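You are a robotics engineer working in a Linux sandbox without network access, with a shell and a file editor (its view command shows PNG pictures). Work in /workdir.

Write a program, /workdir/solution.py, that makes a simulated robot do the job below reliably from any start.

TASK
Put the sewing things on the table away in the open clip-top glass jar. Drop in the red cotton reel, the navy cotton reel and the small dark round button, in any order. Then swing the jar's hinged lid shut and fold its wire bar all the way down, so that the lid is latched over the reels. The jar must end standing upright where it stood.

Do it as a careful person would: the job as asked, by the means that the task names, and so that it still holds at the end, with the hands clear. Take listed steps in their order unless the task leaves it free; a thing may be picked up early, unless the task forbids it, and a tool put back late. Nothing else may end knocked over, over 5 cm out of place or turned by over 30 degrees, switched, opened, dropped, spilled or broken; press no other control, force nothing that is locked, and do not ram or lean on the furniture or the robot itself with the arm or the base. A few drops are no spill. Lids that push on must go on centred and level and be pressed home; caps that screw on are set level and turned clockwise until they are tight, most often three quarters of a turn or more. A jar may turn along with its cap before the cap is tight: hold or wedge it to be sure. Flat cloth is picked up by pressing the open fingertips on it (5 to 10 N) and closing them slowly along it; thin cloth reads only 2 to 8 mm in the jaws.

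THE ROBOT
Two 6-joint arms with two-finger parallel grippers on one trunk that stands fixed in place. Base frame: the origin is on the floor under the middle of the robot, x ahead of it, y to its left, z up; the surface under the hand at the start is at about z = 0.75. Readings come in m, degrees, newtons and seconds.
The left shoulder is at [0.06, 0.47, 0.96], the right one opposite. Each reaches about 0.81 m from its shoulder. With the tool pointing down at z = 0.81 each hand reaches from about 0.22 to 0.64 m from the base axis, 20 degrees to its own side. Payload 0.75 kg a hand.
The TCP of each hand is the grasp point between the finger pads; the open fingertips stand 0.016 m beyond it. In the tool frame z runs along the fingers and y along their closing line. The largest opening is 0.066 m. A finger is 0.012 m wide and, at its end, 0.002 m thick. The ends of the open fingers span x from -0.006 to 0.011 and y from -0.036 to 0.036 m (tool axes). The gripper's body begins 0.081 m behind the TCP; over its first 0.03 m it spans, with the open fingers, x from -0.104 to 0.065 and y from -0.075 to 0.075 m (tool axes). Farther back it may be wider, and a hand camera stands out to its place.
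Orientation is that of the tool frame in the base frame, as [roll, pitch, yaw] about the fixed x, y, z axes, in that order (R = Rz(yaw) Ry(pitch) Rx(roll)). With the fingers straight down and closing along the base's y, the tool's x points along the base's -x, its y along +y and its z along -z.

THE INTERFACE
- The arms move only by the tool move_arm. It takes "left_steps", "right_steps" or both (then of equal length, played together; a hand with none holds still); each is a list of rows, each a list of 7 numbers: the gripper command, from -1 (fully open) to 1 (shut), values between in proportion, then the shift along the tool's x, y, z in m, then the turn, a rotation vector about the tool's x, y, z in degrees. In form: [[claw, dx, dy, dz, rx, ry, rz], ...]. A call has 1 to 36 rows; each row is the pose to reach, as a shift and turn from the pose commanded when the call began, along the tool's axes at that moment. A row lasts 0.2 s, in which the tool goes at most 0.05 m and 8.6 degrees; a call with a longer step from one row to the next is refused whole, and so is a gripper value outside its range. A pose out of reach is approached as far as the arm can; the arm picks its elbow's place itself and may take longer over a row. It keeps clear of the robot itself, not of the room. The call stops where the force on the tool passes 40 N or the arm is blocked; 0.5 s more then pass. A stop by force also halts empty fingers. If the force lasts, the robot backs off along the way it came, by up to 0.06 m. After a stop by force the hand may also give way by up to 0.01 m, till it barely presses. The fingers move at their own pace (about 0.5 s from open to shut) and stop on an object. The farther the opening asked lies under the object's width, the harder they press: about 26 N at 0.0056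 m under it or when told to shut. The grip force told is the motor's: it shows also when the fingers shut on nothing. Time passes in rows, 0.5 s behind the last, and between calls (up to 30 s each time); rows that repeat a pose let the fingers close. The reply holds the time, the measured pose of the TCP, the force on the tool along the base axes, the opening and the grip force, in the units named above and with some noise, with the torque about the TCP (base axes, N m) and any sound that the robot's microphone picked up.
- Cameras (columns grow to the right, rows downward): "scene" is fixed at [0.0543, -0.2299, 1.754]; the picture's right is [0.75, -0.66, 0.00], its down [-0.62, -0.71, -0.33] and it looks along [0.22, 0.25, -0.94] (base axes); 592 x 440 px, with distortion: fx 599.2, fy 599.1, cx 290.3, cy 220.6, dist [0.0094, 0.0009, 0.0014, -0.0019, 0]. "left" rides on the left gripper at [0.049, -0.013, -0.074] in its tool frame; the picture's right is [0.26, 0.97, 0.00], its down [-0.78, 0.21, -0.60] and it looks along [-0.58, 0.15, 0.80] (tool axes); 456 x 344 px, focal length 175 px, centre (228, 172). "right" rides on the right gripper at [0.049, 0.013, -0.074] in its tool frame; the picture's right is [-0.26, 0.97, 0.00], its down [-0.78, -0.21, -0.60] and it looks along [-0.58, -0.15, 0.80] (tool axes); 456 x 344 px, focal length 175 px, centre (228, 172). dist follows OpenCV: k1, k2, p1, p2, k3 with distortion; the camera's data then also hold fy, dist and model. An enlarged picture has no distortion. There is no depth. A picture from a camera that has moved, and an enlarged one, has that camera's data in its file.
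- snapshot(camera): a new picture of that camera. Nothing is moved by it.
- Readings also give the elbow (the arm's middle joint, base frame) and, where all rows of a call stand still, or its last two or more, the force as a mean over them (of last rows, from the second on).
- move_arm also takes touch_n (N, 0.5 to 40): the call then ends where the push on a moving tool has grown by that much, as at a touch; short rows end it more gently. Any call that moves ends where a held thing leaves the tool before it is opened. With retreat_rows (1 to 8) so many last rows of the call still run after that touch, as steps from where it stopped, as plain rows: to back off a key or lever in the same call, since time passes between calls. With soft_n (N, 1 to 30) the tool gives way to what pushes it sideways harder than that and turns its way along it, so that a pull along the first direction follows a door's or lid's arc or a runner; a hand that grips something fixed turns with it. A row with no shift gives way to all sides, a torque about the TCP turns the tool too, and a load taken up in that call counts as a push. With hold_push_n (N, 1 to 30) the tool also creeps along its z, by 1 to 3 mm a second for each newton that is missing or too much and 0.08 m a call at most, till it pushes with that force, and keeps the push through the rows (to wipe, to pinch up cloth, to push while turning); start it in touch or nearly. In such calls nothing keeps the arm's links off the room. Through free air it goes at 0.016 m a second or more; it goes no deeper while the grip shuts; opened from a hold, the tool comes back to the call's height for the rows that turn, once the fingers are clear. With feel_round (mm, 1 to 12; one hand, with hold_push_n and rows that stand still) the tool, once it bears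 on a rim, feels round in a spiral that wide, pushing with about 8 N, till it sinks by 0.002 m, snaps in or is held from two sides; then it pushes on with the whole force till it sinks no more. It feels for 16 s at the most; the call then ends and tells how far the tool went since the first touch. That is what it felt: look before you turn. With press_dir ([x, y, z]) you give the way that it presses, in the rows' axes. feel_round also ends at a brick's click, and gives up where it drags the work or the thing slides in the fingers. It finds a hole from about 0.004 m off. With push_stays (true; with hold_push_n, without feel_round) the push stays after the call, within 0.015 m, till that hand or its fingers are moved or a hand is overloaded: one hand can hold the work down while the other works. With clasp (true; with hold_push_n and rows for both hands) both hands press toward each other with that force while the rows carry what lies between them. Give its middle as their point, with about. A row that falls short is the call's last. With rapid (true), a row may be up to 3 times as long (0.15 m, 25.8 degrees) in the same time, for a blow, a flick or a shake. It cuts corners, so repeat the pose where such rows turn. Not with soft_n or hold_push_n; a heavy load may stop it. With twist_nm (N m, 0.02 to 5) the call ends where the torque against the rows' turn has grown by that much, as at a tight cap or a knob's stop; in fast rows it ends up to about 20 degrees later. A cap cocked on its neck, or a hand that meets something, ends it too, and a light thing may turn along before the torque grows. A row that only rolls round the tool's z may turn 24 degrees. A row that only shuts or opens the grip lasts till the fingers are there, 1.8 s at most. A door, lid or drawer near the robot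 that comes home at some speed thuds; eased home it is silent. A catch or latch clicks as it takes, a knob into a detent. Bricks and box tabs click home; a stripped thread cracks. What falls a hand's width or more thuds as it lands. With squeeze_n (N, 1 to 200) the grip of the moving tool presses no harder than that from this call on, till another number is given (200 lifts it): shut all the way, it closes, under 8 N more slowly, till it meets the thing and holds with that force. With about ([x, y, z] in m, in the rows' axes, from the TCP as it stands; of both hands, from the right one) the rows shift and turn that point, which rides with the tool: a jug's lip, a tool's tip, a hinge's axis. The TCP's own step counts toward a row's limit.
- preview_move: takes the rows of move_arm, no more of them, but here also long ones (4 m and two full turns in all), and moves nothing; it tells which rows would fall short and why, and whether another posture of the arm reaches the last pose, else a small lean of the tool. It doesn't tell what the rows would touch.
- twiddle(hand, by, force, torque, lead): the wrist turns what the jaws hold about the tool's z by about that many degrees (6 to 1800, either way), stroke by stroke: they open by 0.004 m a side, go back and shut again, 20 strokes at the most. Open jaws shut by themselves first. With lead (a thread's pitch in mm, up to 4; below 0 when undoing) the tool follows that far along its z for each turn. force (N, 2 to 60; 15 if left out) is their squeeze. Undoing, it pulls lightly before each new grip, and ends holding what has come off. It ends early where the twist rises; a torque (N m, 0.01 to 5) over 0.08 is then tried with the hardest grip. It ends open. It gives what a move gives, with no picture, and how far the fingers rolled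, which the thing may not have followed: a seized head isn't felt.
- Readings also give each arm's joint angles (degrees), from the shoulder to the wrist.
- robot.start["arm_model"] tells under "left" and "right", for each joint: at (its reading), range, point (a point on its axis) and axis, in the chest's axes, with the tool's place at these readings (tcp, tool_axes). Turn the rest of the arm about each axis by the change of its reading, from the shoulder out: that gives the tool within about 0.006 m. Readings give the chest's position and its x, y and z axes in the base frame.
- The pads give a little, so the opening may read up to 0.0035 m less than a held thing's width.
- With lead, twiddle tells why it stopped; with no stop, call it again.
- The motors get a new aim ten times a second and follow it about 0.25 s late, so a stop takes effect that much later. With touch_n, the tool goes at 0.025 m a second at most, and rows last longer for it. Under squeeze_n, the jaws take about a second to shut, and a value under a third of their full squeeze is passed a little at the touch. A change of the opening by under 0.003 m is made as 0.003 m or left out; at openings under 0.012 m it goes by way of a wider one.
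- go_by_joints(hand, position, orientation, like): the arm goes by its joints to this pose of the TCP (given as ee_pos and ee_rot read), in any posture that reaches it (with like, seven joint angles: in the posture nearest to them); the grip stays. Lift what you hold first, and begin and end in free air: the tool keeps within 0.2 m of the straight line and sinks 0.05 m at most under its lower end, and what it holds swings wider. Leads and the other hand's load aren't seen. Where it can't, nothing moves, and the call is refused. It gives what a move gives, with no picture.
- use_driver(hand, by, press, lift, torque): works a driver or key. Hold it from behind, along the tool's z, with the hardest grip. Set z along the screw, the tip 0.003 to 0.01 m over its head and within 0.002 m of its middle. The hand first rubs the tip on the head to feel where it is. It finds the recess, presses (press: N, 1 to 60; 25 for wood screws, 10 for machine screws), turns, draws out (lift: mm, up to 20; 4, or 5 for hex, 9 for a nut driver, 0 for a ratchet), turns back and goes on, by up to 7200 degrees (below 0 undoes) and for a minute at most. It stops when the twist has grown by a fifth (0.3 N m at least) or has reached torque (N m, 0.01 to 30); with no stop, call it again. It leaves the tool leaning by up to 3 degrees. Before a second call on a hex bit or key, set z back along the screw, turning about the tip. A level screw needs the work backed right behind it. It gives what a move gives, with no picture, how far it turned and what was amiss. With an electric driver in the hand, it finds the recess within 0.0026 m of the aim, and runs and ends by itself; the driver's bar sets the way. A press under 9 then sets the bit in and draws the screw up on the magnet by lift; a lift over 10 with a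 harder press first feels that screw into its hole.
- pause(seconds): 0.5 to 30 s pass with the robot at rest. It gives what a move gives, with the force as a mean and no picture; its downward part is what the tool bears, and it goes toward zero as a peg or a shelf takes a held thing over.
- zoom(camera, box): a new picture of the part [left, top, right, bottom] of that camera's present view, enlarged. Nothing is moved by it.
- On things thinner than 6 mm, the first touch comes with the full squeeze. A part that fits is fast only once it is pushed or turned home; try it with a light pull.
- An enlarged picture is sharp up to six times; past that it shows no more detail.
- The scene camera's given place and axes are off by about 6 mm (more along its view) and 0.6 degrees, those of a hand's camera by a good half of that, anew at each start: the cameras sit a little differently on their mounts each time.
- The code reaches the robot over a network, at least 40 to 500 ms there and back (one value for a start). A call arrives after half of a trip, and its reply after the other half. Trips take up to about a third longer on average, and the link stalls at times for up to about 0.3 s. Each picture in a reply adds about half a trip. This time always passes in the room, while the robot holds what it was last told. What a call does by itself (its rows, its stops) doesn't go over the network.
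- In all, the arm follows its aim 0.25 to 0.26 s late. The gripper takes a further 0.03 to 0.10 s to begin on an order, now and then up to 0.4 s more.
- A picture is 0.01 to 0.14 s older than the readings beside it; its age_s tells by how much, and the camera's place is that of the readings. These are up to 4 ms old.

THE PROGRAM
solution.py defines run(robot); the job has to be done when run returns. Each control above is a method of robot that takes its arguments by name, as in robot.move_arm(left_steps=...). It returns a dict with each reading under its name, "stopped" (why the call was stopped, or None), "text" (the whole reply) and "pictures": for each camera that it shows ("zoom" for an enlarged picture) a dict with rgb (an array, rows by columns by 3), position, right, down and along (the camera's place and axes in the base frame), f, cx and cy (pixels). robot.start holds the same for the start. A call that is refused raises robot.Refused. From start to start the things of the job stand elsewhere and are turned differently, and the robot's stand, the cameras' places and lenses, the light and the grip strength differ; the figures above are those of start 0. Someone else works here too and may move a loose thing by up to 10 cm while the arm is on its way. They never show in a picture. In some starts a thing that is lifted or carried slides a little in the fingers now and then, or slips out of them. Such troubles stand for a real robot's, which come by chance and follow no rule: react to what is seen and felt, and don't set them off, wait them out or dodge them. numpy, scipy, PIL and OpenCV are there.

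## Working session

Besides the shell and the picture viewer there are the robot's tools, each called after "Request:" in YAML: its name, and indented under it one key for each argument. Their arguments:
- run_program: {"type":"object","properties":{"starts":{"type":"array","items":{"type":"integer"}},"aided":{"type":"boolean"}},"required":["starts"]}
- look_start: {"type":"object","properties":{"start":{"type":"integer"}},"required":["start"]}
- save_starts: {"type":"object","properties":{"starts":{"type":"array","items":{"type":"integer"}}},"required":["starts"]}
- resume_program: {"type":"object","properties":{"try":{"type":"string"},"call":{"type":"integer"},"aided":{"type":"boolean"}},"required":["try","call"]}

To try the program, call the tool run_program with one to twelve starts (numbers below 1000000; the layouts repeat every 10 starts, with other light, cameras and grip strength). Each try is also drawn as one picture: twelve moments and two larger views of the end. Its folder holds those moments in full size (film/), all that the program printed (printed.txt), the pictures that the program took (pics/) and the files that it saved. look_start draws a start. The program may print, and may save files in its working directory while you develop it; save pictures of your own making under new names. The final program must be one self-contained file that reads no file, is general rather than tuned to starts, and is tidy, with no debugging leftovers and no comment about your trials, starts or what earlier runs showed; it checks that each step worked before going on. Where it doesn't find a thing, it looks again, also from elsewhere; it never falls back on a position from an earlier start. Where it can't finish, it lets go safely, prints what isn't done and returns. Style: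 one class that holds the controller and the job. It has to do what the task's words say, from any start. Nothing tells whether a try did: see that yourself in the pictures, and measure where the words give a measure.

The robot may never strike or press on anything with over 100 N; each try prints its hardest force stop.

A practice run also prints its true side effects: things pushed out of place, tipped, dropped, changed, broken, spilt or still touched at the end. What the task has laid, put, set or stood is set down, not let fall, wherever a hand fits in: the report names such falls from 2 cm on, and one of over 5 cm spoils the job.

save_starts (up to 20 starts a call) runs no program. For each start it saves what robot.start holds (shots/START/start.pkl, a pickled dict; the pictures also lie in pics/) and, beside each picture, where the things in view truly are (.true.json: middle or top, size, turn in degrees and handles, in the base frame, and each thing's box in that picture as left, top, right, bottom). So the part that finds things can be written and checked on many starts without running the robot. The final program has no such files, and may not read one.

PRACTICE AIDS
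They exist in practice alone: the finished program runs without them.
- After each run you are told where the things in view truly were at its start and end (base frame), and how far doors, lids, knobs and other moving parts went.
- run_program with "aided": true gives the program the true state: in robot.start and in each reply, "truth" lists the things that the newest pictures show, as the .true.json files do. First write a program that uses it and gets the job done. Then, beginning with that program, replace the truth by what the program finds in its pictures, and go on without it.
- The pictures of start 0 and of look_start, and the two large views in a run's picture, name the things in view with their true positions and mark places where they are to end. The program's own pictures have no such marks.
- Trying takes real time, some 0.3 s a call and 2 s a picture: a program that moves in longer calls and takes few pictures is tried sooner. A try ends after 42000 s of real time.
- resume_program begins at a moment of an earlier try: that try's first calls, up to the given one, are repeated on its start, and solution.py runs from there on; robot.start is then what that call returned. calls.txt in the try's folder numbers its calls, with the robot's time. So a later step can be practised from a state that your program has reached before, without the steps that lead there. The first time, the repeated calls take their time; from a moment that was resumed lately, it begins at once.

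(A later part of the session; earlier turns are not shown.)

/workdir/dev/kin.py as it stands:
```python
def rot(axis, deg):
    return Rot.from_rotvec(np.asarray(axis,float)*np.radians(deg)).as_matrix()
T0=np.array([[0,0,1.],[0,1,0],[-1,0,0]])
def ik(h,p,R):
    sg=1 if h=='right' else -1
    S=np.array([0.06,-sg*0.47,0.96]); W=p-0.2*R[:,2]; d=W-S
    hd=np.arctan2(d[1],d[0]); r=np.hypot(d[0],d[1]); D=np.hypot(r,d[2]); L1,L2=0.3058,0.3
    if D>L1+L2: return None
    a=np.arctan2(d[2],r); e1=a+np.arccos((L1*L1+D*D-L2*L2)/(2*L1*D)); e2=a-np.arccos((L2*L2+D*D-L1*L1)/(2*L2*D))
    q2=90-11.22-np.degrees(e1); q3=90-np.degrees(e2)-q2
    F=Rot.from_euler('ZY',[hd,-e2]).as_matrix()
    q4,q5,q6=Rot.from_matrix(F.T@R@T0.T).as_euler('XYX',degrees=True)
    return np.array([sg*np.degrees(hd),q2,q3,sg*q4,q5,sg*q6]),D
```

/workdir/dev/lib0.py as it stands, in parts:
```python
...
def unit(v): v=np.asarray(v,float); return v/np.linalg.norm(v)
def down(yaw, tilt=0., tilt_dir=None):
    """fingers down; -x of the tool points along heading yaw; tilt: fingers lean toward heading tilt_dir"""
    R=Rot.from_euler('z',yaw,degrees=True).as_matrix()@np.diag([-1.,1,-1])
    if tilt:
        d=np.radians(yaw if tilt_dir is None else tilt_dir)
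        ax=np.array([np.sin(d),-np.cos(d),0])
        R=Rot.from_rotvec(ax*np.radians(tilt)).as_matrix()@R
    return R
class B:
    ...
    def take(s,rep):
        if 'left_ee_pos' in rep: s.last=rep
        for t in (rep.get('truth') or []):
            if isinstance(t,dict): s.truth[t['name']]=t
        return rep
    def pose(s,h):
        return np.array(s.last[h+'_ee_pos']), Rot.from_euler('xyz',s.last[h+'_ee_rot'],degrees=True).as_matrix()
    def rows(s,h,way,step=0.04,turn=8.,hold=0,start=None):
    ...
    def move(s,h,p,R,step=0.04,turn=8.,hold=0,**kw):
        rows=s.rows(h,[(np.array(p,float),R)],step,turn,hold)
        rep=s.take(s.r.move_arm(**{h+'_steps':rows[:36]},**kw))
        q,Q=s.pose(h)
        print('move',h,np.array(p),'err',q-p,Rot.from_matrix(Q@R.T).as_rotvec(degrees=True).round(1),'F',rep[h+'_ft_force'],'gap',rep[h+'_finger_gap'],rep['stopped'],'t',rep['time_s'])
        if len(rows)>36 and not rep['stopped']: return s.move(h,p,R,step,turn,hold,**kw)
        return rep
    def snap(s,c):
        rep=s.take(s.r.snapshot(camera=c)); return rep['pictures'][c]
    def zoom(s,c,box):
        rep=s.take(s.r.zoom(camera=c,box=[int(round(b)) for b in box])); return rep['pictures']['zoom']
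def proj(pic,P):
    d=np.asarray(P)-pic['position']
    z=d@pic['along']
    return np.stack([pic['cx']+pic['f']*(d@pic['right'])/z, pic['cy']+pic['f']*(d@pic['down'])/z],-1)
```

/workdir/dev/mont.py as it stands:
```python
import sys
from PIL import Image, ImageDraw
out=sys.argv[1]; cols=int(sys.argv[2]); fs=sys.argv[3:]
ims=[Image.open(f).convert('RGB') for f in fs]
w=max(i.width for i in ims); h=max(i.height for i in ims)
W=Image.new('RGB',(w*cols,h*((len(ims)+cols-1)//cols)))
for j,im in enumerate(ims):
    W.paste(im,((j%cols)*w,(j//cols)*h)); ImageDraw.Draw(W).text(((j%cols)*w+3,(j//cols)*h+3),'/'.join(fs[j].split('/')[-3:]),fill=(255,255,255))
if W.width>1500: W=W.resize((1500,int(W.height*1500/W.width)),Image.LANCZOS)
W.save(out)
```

Request:
run_program:
  starts: [2]
  aided: true

```text
start 2: the program ran to its end; ended at 27 s after 24 calls; force stops 0; side effects: none; picture: runs/004_start2/film.png
truly, at the start (base frame, m): red cotton reel middle [0.375, 0.072, 0.767], turned 37.0 degrees; empty preserving jar middle [0.41, -0.04, 0.82], turned 126.0 degrees; navy cotton reel middle [0.233, -0.171, 0.767], turned 139.0 degrees; coat button middle [0.41, -0.166, 0.752], turned 159.0 degrees; empty preserving jar lid middle [0.346, -0.087, 0.932], turned to 115.0 degrees (shut 0.0, open 115.0); empty preserving jar clip middle [0.467, 0.002, 0.888], turned to 110.0 degrees (shut 0.0, open 110.0); coffee mill crank middle [0.6, 0.107, 0.944], turned to -0.0 degrees (shut 0.0, open 360.0); sponge middle [0.43, 0.25, 0.766]; hand coffee mill middle [0.6, 0.05, 0.833], turned 0.0 degrees; coffee mill drawer middle [0.6, 0.025, 0.792], turned 0.0 degrees
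truly, at the end (base frame, m): red cotton reel middle [0.375, 0.072, 0.767], turned 37.0 degrees; empty preserving jar middle [0.41, -0.04, 0.82], turned 126.0 degrees; navy cotton reel middle [0.233, -0.171, 0.767], turned 139.0 degrees; coat button middle [0.41, -0.166, 0.752], turned 159.0 degrees; empty preserving jar lid middle [0.346, -0.087, 0.932], turned to 115.0 degrees (shut 0.0, open 115.0); empty preserving jar clip middle [0.467, 0.002, 0.888], turned to 110.0 degrees (shut 0.0, open 110.0); coffee mill crank middle [0.6, 0.107, 0.944], turned to -0.0 degrees (shut 0.0, open 360.0); sponge middle [0.43, 0.25, 0.766]; hand coffee mill middle [0.6, 0.05, 0.833], turned 0.0 degrees; coffee mill drawer middle [0.6, 0.025, 0.792], turned 0.0 degrees
truly, parts that move: empty preserving jar lid turns from 0 (shut) to 115 (open) degrees: 115 at the start, 115 to 115 on the way, 115 at the end; empty preserving jar clip turns from 0 (shut) to 110 (open) degrees: 110 at the start, 110 to 110 on the way, 110 at the end; coffee mill crank turns from 0 (shut) to 360 (open) degrees: -0 at the start, -0 to -0 on the way, -0 at the end
move left [0.3  0.45 1.08] err [ 0.0007 -0.0029 -0.0017] [-0.8  0.5 -0.1] F [10.7, -1.2, 4.8] gap 0.0659 None t 2.6
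move right [0.3 0.  1.1] err [-0.0003 -0.0058  0.0028] [-0.3 -0.1 -0.5] F [-5.4, -9.5, -2.6] gap 0.0659 None t 5.3
move right [0.3  0.05 1.05] err [ 0.0005 -0.0239  0.0182] [-34.4  13.6   0.8] F [7.4, 10.5, 1.2] gap 0.0659 None t 6.9
move right [0.3  0.05 1.05] err [ 0.0008 -0.0238  0.0191] [-34.   13.6   0.6] F [8.0, 9.1, 1.4] gap 0.0659 None t 7.7
[63.7, 5.3, 0.0, 105.6, 29.7, 2.1, -28.7] (array([ 63.7756,   5.2623, 105.6514,  28.0629,   1.9799, -27.0164]), np.float64(0.4115057437671562))
move right [0.3008 0.0262 1.0691] err [-0.0002 -0.0001 -0.0001] [0.  0.  0.1] F [6.4, 9.1, 0.9] gap 0.0659 None t 9.2
move right [0.3006 0.0261 1.069 ] err [-0.0005  0.      0.0002] [-0.1 -0.1  0. ] F [5.9, 7.2, 1.2] gap 0.0 None t 11.6
move right [0.3  0.05 1.05] err [-0.0001 -0.0238  0.0193] [-65.1 -71.4   7.5] F [6.2, 7.6, 0.4] gap 0.0 None t 12.6
move right [0.3  0.05 1.05] err [-0.0004 -0.0237  0.0195] [-64.8 -70.6   7.4] F [6.0, 6.5, 0.6] gap 0.0 None t 13.4
[63.8, 5.2, 0.0, 105.8, 37.7, 1.9, -35.0] (array([ 63.8267,   5.1577, 105.8173,  36.2022,   1.8822, -33.4811]), np.float64(0.41086164695777194))
move right [0.2996 0.0263 1.0695] err [-0.0007  0.0004  0.0003] [0.2 0.1 0.2] F [2.9, 4.4, -0.4] gap 0.0659 None t 15.4
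move right [0.2989 0.0267 1.0698] err [0.     0.0001 0.0009] [ 0.3  0.  -0.1] F [1.5, 3.4, -1.5] gap 0.0 None t 17.8
move right [0.2989 0.0268 1.0707] err [-0.0005  0.0002  0.    ] [-0.1  0.   0.3] F [3.6, 5.8, 0.5] gap 0.0495 None t 19.9
move right [0.2984 0.027  1.0707] err [ 0.0004 -0.0002  0.0003] [ 0.  -0.3  0. ] F [5.2, 5.6, -1.0] gap 0.0328 None t 21.7
move right [0.2988 0.0268 1.071 ] err [-0.0001  0.      0.0001] [-0. -0.  0.] F [2.1, 5.3, -2.0] gap 0.0226 None t 23.3
move right [0.2987 0.0268 1.0711] err [-0.0001 -0.0001  0.    ] [ 0.   0.1 -0. ] F [1.5, 4.8, -0.8] gap 0.0129 None t 25.1
move right [0.2986 0.0267 1.0711] err [ 0.     -0.0001  0.0001] [-0. -0.  0.] F [1.5, 4.7, -1.6] gap 0.0074 None t 26.8
```

```bash
cd /workdir; cat > dev/e2.py <<'EOF'
def run(robot):
    b=B(robot)
    b.move('left',[0.30,0.45,1.08],down(0))
    pic=b.snap('scene')
    P=np.array([0.22,0.0,1.2])
    v=unit(P-pic['position']); z=unit([-0.3,1,0]); z=unit(z-v*(z@v)); R=np.c_[v,np.cross(z,v),z]
    print(ik('right',P,R))
    b.move('right',P+[-0.0,-0.05,-0.03],down(100,40))
    out=[]
    for roll in (0,-90):
        Q=R@rot([0,0,1],roll)
        b.move('right',P,Q); b.move('right',P,Q)
        print(b.last['right_joint angles'],ik('right',*b.pose('right')))
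        for g in (-1,1):
            b.grip['right']=g; b.move('right',*b.pose('right'),hold=4)
            c=P-0.09*z; u=proj(pic,c); w=pic['f']*0.19/np.linalg.norm(c-pic['position'])
            zz=b.zoom('scene',[max(0,u[0]-w),max(0,u[1]-w*.75),min(592,u[0]+w),min(440,u[1]+w*.75)])
            out.append((zz,b.pose('right')))
            b.snap('right')
    pickle.dump(out,open('shape.pkl','wb'))
EOF
cat dev/lib0.py dev/kin.py dev/e2.py > solution.py
```

```text
(no output)
```

Request:
run_program:
  starts: [2]
  aided: true

```text
start 2: the program ran to its end; ended at 22 s after 19 calls; force stops 0; side effects: none; picture: runs/005_start2/film.png
truly, at the start (base frame, m): red cotton reel middle [0.375, 0.072, 0.767], turned 37.0 degrees; empty preserving jar middle [0.41, -0.04, 0.82], turned 126.0 degrees; navy cotton reel middle [0.233, -0.171, 0.767], turned 139.0 degrees; coat button middle [0.41, -0.166, 0.752], turned 159.0 degrees; empty preserving jar lid middle [0.346, -0.087, 0.932], turned to 115.0 degrees (shut 0.0, open 115.0); empty preserving jar clip middle [0.467, 0.002, 0.888], turned to 110.0 degrees (shut 0.0, open 110.0); coffee mill crank middle [0.6, 0.107, 0.944], turned to -0.0 degrees (shut 0.0, open 360.0); sponge middle [0.43, 0.25, 0.766]; hand coffee mill middle [0.6, 0.05, 0.833], turned 0.0 degrees; coffee mill drawer middle [0.6, 0.025, 0.792], turned 0.0 degrees
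truly, at the end (base frame, m): red cotton reel middle [0.375, 0.072, 0.767], turned 37.0 degrees; empty preserving jar middle [0.41, -0.04, 0.82], turned 126.0 degrees; navy cotton reel middle [0.233, -0.171, 0.767], turned 139.0 degrees; coat button middle [0.41, -0.166, 0.752], turned 159.0 degrees; empty preserving jar lid middle [0.346, -0.087, 0.932], turned to 115.0 degrees (shut 0.0, open 115.0); empty preserving jar clip middle [0.467, 0.002, 0.888], turned to 110.0 degrees (shut 0.0, open 110.0); sponge middle [0.43, 0.25, 0.766]
truly, parts that move: empty preserving jar lid turns from 0 (shut) to 115 (open) degrees: 115 at the start, 115 to 115 on the way, 115 at the end; empty preserving jar clip turns from 0 (shut) to 110 (open) degrees: 110 at the start, 110 to 110 on the way, 110 at the end; coffee mill crank turns from 0 (shut) to 360 (open) degrees: -0 at the start, -0 to -0 on the way, -0 at the end
move left [0.3  0.45 1.08] err [ 0.0007 -0.0029 -0.0017] [-0.8  0.5 -0.1] F [10.7, -1.2, 4.8] gap 0.0659 None t 2.6
(array([  52.82  ,    2.9044,  107.3602,  118.2981,   62.7485, -120.9075]), np.float64(0.404831271523011))
move right [ 0.22 -0.05  1.17] err [-0.0026 -0.0053  0.0007] [-0.1 -0.5 -0.2] F [-8.0, -10.3, -9.0] gap 0.0659 None t 6.3
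move right [0.22 0.   1.2 ] err [0.0018 0.0022 0.0032] [ 0.1 -0.5  0. ] F [-0.4, -1.1, 5.3] gap 0.0659 None t 8.6
move right [0.22 0.   1.2 ] err [ 0.002   0.0015 -0.0012] [ 0.2  0.2 -0.1] F [1.4, 2.4, 5.4] gap 0.0659 None t 9.4
[52.8, 3.4, 0.0, 107.1, 118.7, 63.0, -121.3] (array([  52.7751,    3.439 ,  107.1143,  118.7267,   62.9767, -121.2608]), np.float64(0.4057971107781969))
move right [0.222  0.0015 1.1988] err [-0.0003 -0.0001 -0.0005] [0.  0.2 0. ] F [2.2, 3.0, 5.0] gap 0.0659 None t 11.0
move right [0.2217 0.0014 1.1983] err [-0.0007  0.0001 -0.0011] [-0.1 -0.   0.1] F [1.1, -1.7, 2.8] gap 0.0 None t 13.2
move right [0.22 0.   1.2 ] err [-0.0012  0.0024 -0.005 ] [-10.7  34.2   8.9] F [-6.5, -6.7, -4.5] gap 0.0 None t 15.6
move right [0.22 0.   1.2 ] err [-0.0011  0.0028 -0.0047] [-11.   33.5   8.7] F [-4.6, -5.5, -4.2] gap 0.0 None t 16.5
[53.0, 3.5, 0.0, 107.0, 117.3, 62.5, -174.4] (array([  52.9829,    3.4167,  106.9956,  117.2638,   62.5576, -174.2876]), np.float64(0.4062629082478012))
move right [0.2189 0.0028 1.1953] err [0.0003 0.0001 0.0006] [ 0.2  0.2 -0.1] F [2.2, 2.3, 2.1] gap 0.0659 None t 19.3
move right [0.2192 0.0029 1.1959] err [-0.0002 -0.0001  0.0002] [ 0.  -0.1  0.1] F [-1.2, -1.1, 1.4] gap 0.0 None t 21.5
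```

```bash
cd /workdir; sed -i 's/for roll in (0,-90)/for roll in (0,90)/' dev/e2.py; cat dev/lib0.py dev/kin.py dev/e2.py > solution.py
```

```text
(no output)
```

Request:
run_program:
  starts: [2]
  aided: true

```text
start 2: the program ran to its end; ended at 21 s after 19 calls; force stops 0; side effects: none; picture: runs/006_start2/film.png
truly, at the start (base frame, m): red cotton reel middle [0.375, 0.072, 0.767], turned 37.0 degrees; empty preserving jar middle [0.41, -0.04, 0.82], turned 126.0 degrees; navy cotton reel middle [0.233, -0.171, 0.767], turned 139.0 degrees; coat button middle [0.41, -0.166, 0.752], turned 159.0 degrees; empty preserving jar lid middle [0.346, -0.087, 0.932], turned to 115.0 degrees (shut 0.0, open 115.0); empty preserving jar clip middle [0.467, 0.002, 0.888], turned to 110.0 degrees (shut 0.0, open 110.0); coffee mill crank middle [0.6, 0.107, 0.944], turned to -0.0 degrees (shut 0.0, open 360.0); sponge middle [0.43, 0.25, 0.766]; hand coffee mill middle [0.6, 0.05, 0.833], turned 0.0 degrees; coffee mill drawer middle [0.6, 0.025, 0.792], turned 0.0 degrees
truly, at the end (base frame, m): red cotton reel middle [0.375, 0.072, 0.767], turned 37.0 degrees; empty preserving jar middle [0.41, -0.04, 0.82], turned 126.0 degrees; navy cotton reel middle [0.233, -0.171, 0.767], turned 139.0 degrees; coat button middle [0.41, -0.166, 0.752], turned 159.0 degrees; empty preserving jar lid middle [0.346, -0.087, 0.932], turned to 115.0 degrees (shut 0.0, open 115.0); empty preserving jar clip middle [0.467, 0.002, 0.888], turned to 110.0 degrees (shut 0.0, open 110.0); sponge middle [0.43, 0.25, 0.766]
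truly, parts that move: empty preserving jar lid turns from 0 (shut) to 115 (open) degrees: 115 at the start, 115 to 115 on the way, 115 at the end; empty preserving jar clip turns from 0 (shut) to 110 (open) degrees: 110 at the start, 110 to 110 on the way, 110 at the end; coffee mill crank turns from 0 (shut) to 360 (open) degrees: -0 at the start, -0 to -0 on the way, -0 at the end
move left [0.3  0.45 1.08] err [ 0.0011 -0.003  -0.0018] [-0.8  0.5 -0.1] F [10.5, -1.2, 4.5] gap 0.0659 None t 2.6
(array([  52.82  ,    2.9044,  107.3602,  118.2981,   62.7485, -120.9075]), np.float64(0.404831271523011))
move right [ 0.22 -0.05  1.17] err [-0.0024 -0.0052  0.001 ] [-0.  -0.5 -0.5] F [-7.9, -10.3, -9.6] gap 0.0659 None t 6.2
move right [0.22 0.   1.2 ] err [0.0016 0.0023 0.0028] [-0.2 -0.6  0.1] F [0.2, 0.1, 6.2] gap 0.0659 None t 8.5
move right [0.22 0.   1.2 ] err [ 0.0016  0.0012 -0.0009] [0.1 0.1 0. ] F [1.3, 2.3, 5.5] gap 0.0659 None t 9.3
[52.8, 3.3, 0.0, 107.2, 118.5, 62.9, -121.1] (array([  52.7544,    3.3504,  107.0961,  118.5132,   62.9698, -121.0339]), np.float64(0.4058686375695238))
move right [0.2216 0.0012 1.1991] err [-0.0003  0.0001 -0.0008] [-0.   0.1  0. ] F [1.6, 1.3, 4.5] gap 0.0659 None t 10.9
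move right [0.2213 0.0013 1.1983] err [-0.0012 -0.0005  0.0004] [0.3 0.1 0.3] F [2.8, -0.2, 4.0] gap 0.0 None t 13.1
move right [0.22 0.   1.2 ] err [-0.0007  0.0024 -0.0037] [-0.1  0.1  0. ] F [2.8, 2.7, 1.1] gap 0.0 None t 16.3
move right [0.22 0.   1.2 ] err [ 0.0002  0.0017 -0.0051] [-0.7  0.6  0.2] F [-1.2, 1.1, -2.8] gap 0.0 None t 17.0
[52.9, 3.4, 0.0, 107.4, 118.0, 62.7, -30.4] (array([ 52.897 ,   3.3618, 107.473 , 118.1066,  62.7141, -30.4969]), np.float64(0.40438730136890116))
move right [0.2202 0.0017 1.1949] err [ 0.0008 -0.0001  0.0003] [-0.1 -0.   0. ] F [0.2, 0.5, -2.9] gap 0.0659 None t 19.0
move right [0.221  0.0016 1.1952] err [ 0.0001 -0.0001  0.0005] [ 0.1  0.  -0. ] F [-1.2, 0.4, -2.6] gap 0.0 None t 21.2
```

```bash
cd /workdir; cat > dev/t2.py <<'EOF'
exec(open('dev/lib0.py').read())
out=pickle.load(open('runs/006_start2/shape.pkl','rb'))
ims=[]
for k,(pic,(p,R)) in enumerate(out):
    ax=1 if k<2 else 0
    s=2.6 # px per mm
    zz=(np.arange(int(260*s))/s-225)/1000; aa=(np.arange(int(230*s))/s-120)/1000
    P=p+zz[None,:,None]*R[:,2]+aa[:,None,None]*R[:,ax]
    uv=proj(pic,P).astype(np.float32)
    im=cv2.remap(pic['rgb'],uv[...,0],uv[...,1],cv2.INTER_LINEAR)
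    im=(255*(im/255.)**0.6).astype(np.uint8)
    for v in range(-220,40,20):
        x=int((v+225)*s); cv2.line(im,(x,0),(x,im.shape[0]),(0,255,255),1); cv2.putText(im,str(v),(x+1,12),0,0.4,(255,255,255))
    for v in range(-100,120,20):
        y=int((v+120)*s); cv2.line(im,(0,y),(im.shape[1],y),(0,255,255),1); cv2.putText(im,'xy'[ax]+str(v),(1,y-2),0,0.4,(255,255,255))
    ims.append(im)
cv2.imwrite('tmp/a.png',np.vstack([np.hstack(ims[:2]),np.hstack(ims[2:])])[...,::-1])
EOF
ls runs; python3 dev/t2.py
```

```text
002_start0
003_start2
004_start2
005_start2
006_start2
```

View /workdir/tmp/a.png

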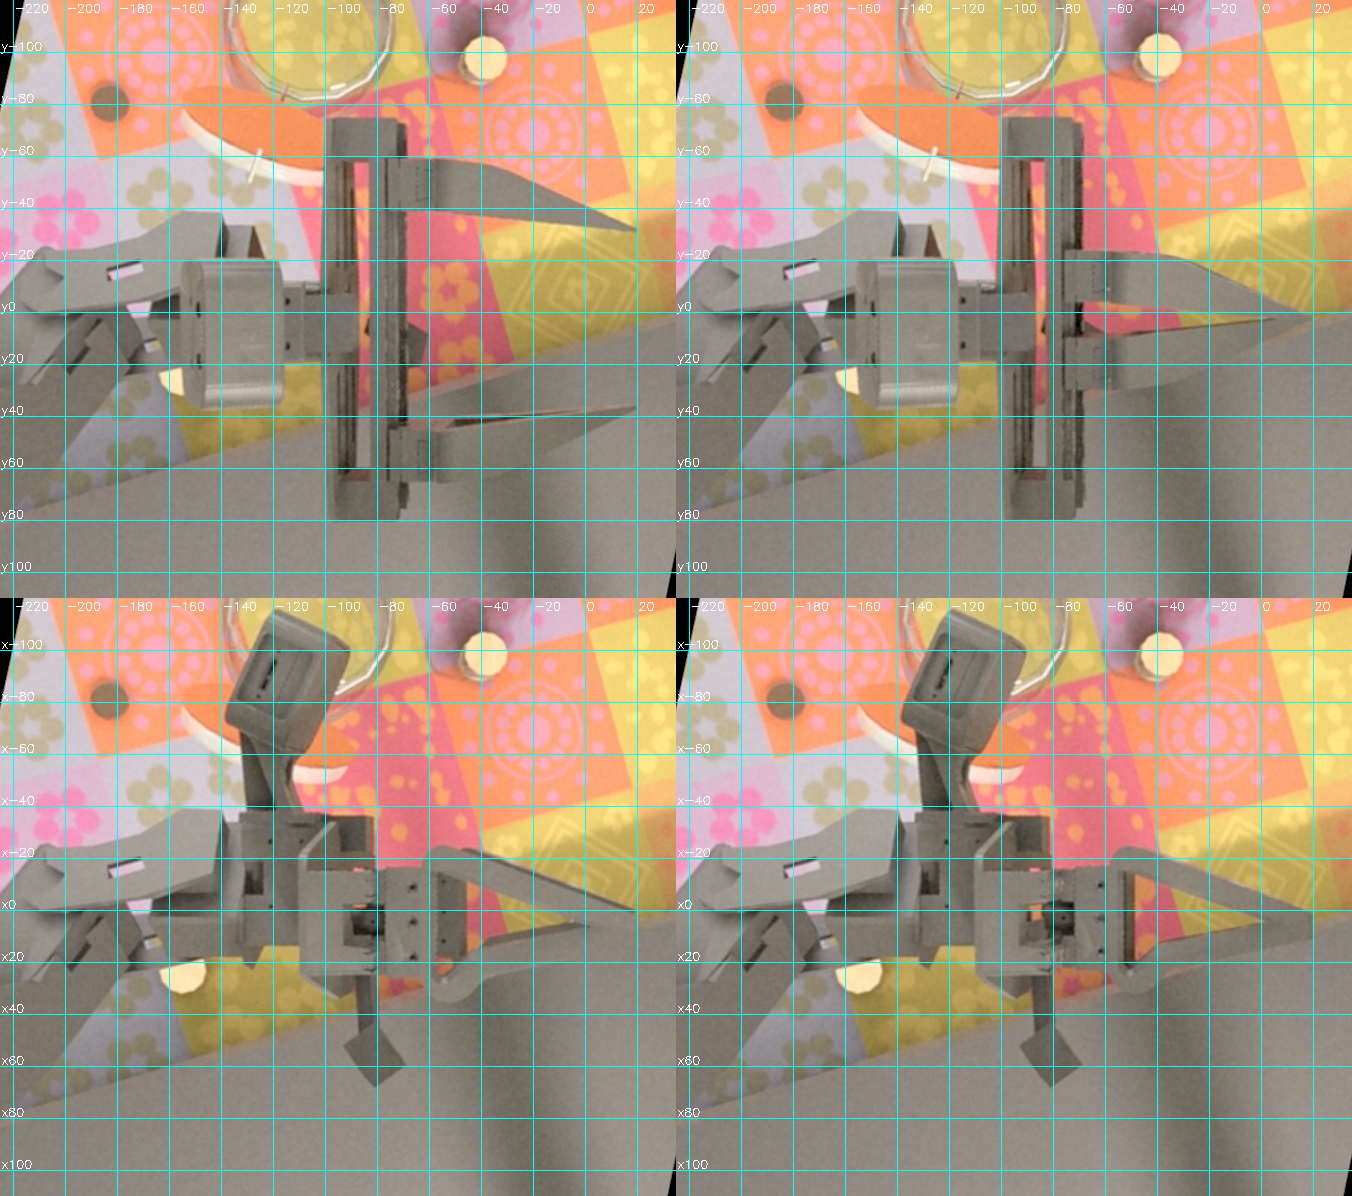

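```bash
cd /workdir
cat > dev/e3.py <<'EOF'
def clipbox(u,w):
    h=w*.75; x=min(max(u[0],w),592-w); y=min(max(u[1],h),440-h)
    return [x-w,y-h,x+w,y+h]
def run(robot):
    b=B(robot)
    L=b.rows('left',[(np.array([0.30,0.47,1.10]),down(0))]); Rr=b.rows('right',[(np.array([0.30,-0.47,1.10]),down(0))])
    n=max(len(L),len(Rr)); L+=[L[-1]]*(n-len(L)); Rr+=[Rr[-1]]*(n-len(Rr))
    b.take(robot.move_arm(left_steps=L,right_steps=Rr))
    pic=b.snap('scene'); D={'scene':pic,'tiles':[],'close':{},'hand':[]}
    for box in ([0,0,296,222],[296,0,592,222],[0,218,296,440],[296,218,592,440]): D['tiles'].append(b.zoom('scene',box))
    T=b.truth; D['truth']=T
    for n,w in (('empty preserving jar',0.15),('red cotton reel',0.08),('navy cotton reel',0.08),('coat button',0.08)):
        c=np.array(T[n]['centre']); c[2]+=0.06*(w>.1)
        D['close'][n]=b.zoom('scene',clipbox(proj(pic,c),w*pic['f']/np.linalg.norm(c-pic['position'])))
    J=np.array(T['empty preserving jar']['centre'])
    for h,sg in (('left',1),('right',-1)):
        d=J[:2]-[0.06,sg*.47]; yaw=np.degrees(np.arctan2(d[1],d[0]))
        for back,z,t in ((0.2,1.06,0),(0.1,1.02,10)):
            p=np.r_[J[:2]-back*unit(d),z]
            if ik(h,p,down(yaw,t)) is None or ik(h,p,down(yaw,t))[1]>0.595: t=25
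            b.move(h,p,down(yaw,t))
            D['hand'].append((h,b.snap(h),b.pose(h)))
        b.move(h,[0.30,sg*0.47,1.10],down(0))
    pickle.dump(D,open('data.pkl','wb'))
EOF
cat dev/lib0.py dev/kin.py dev/e3.py > solution.py
```

```text
(no output)
```

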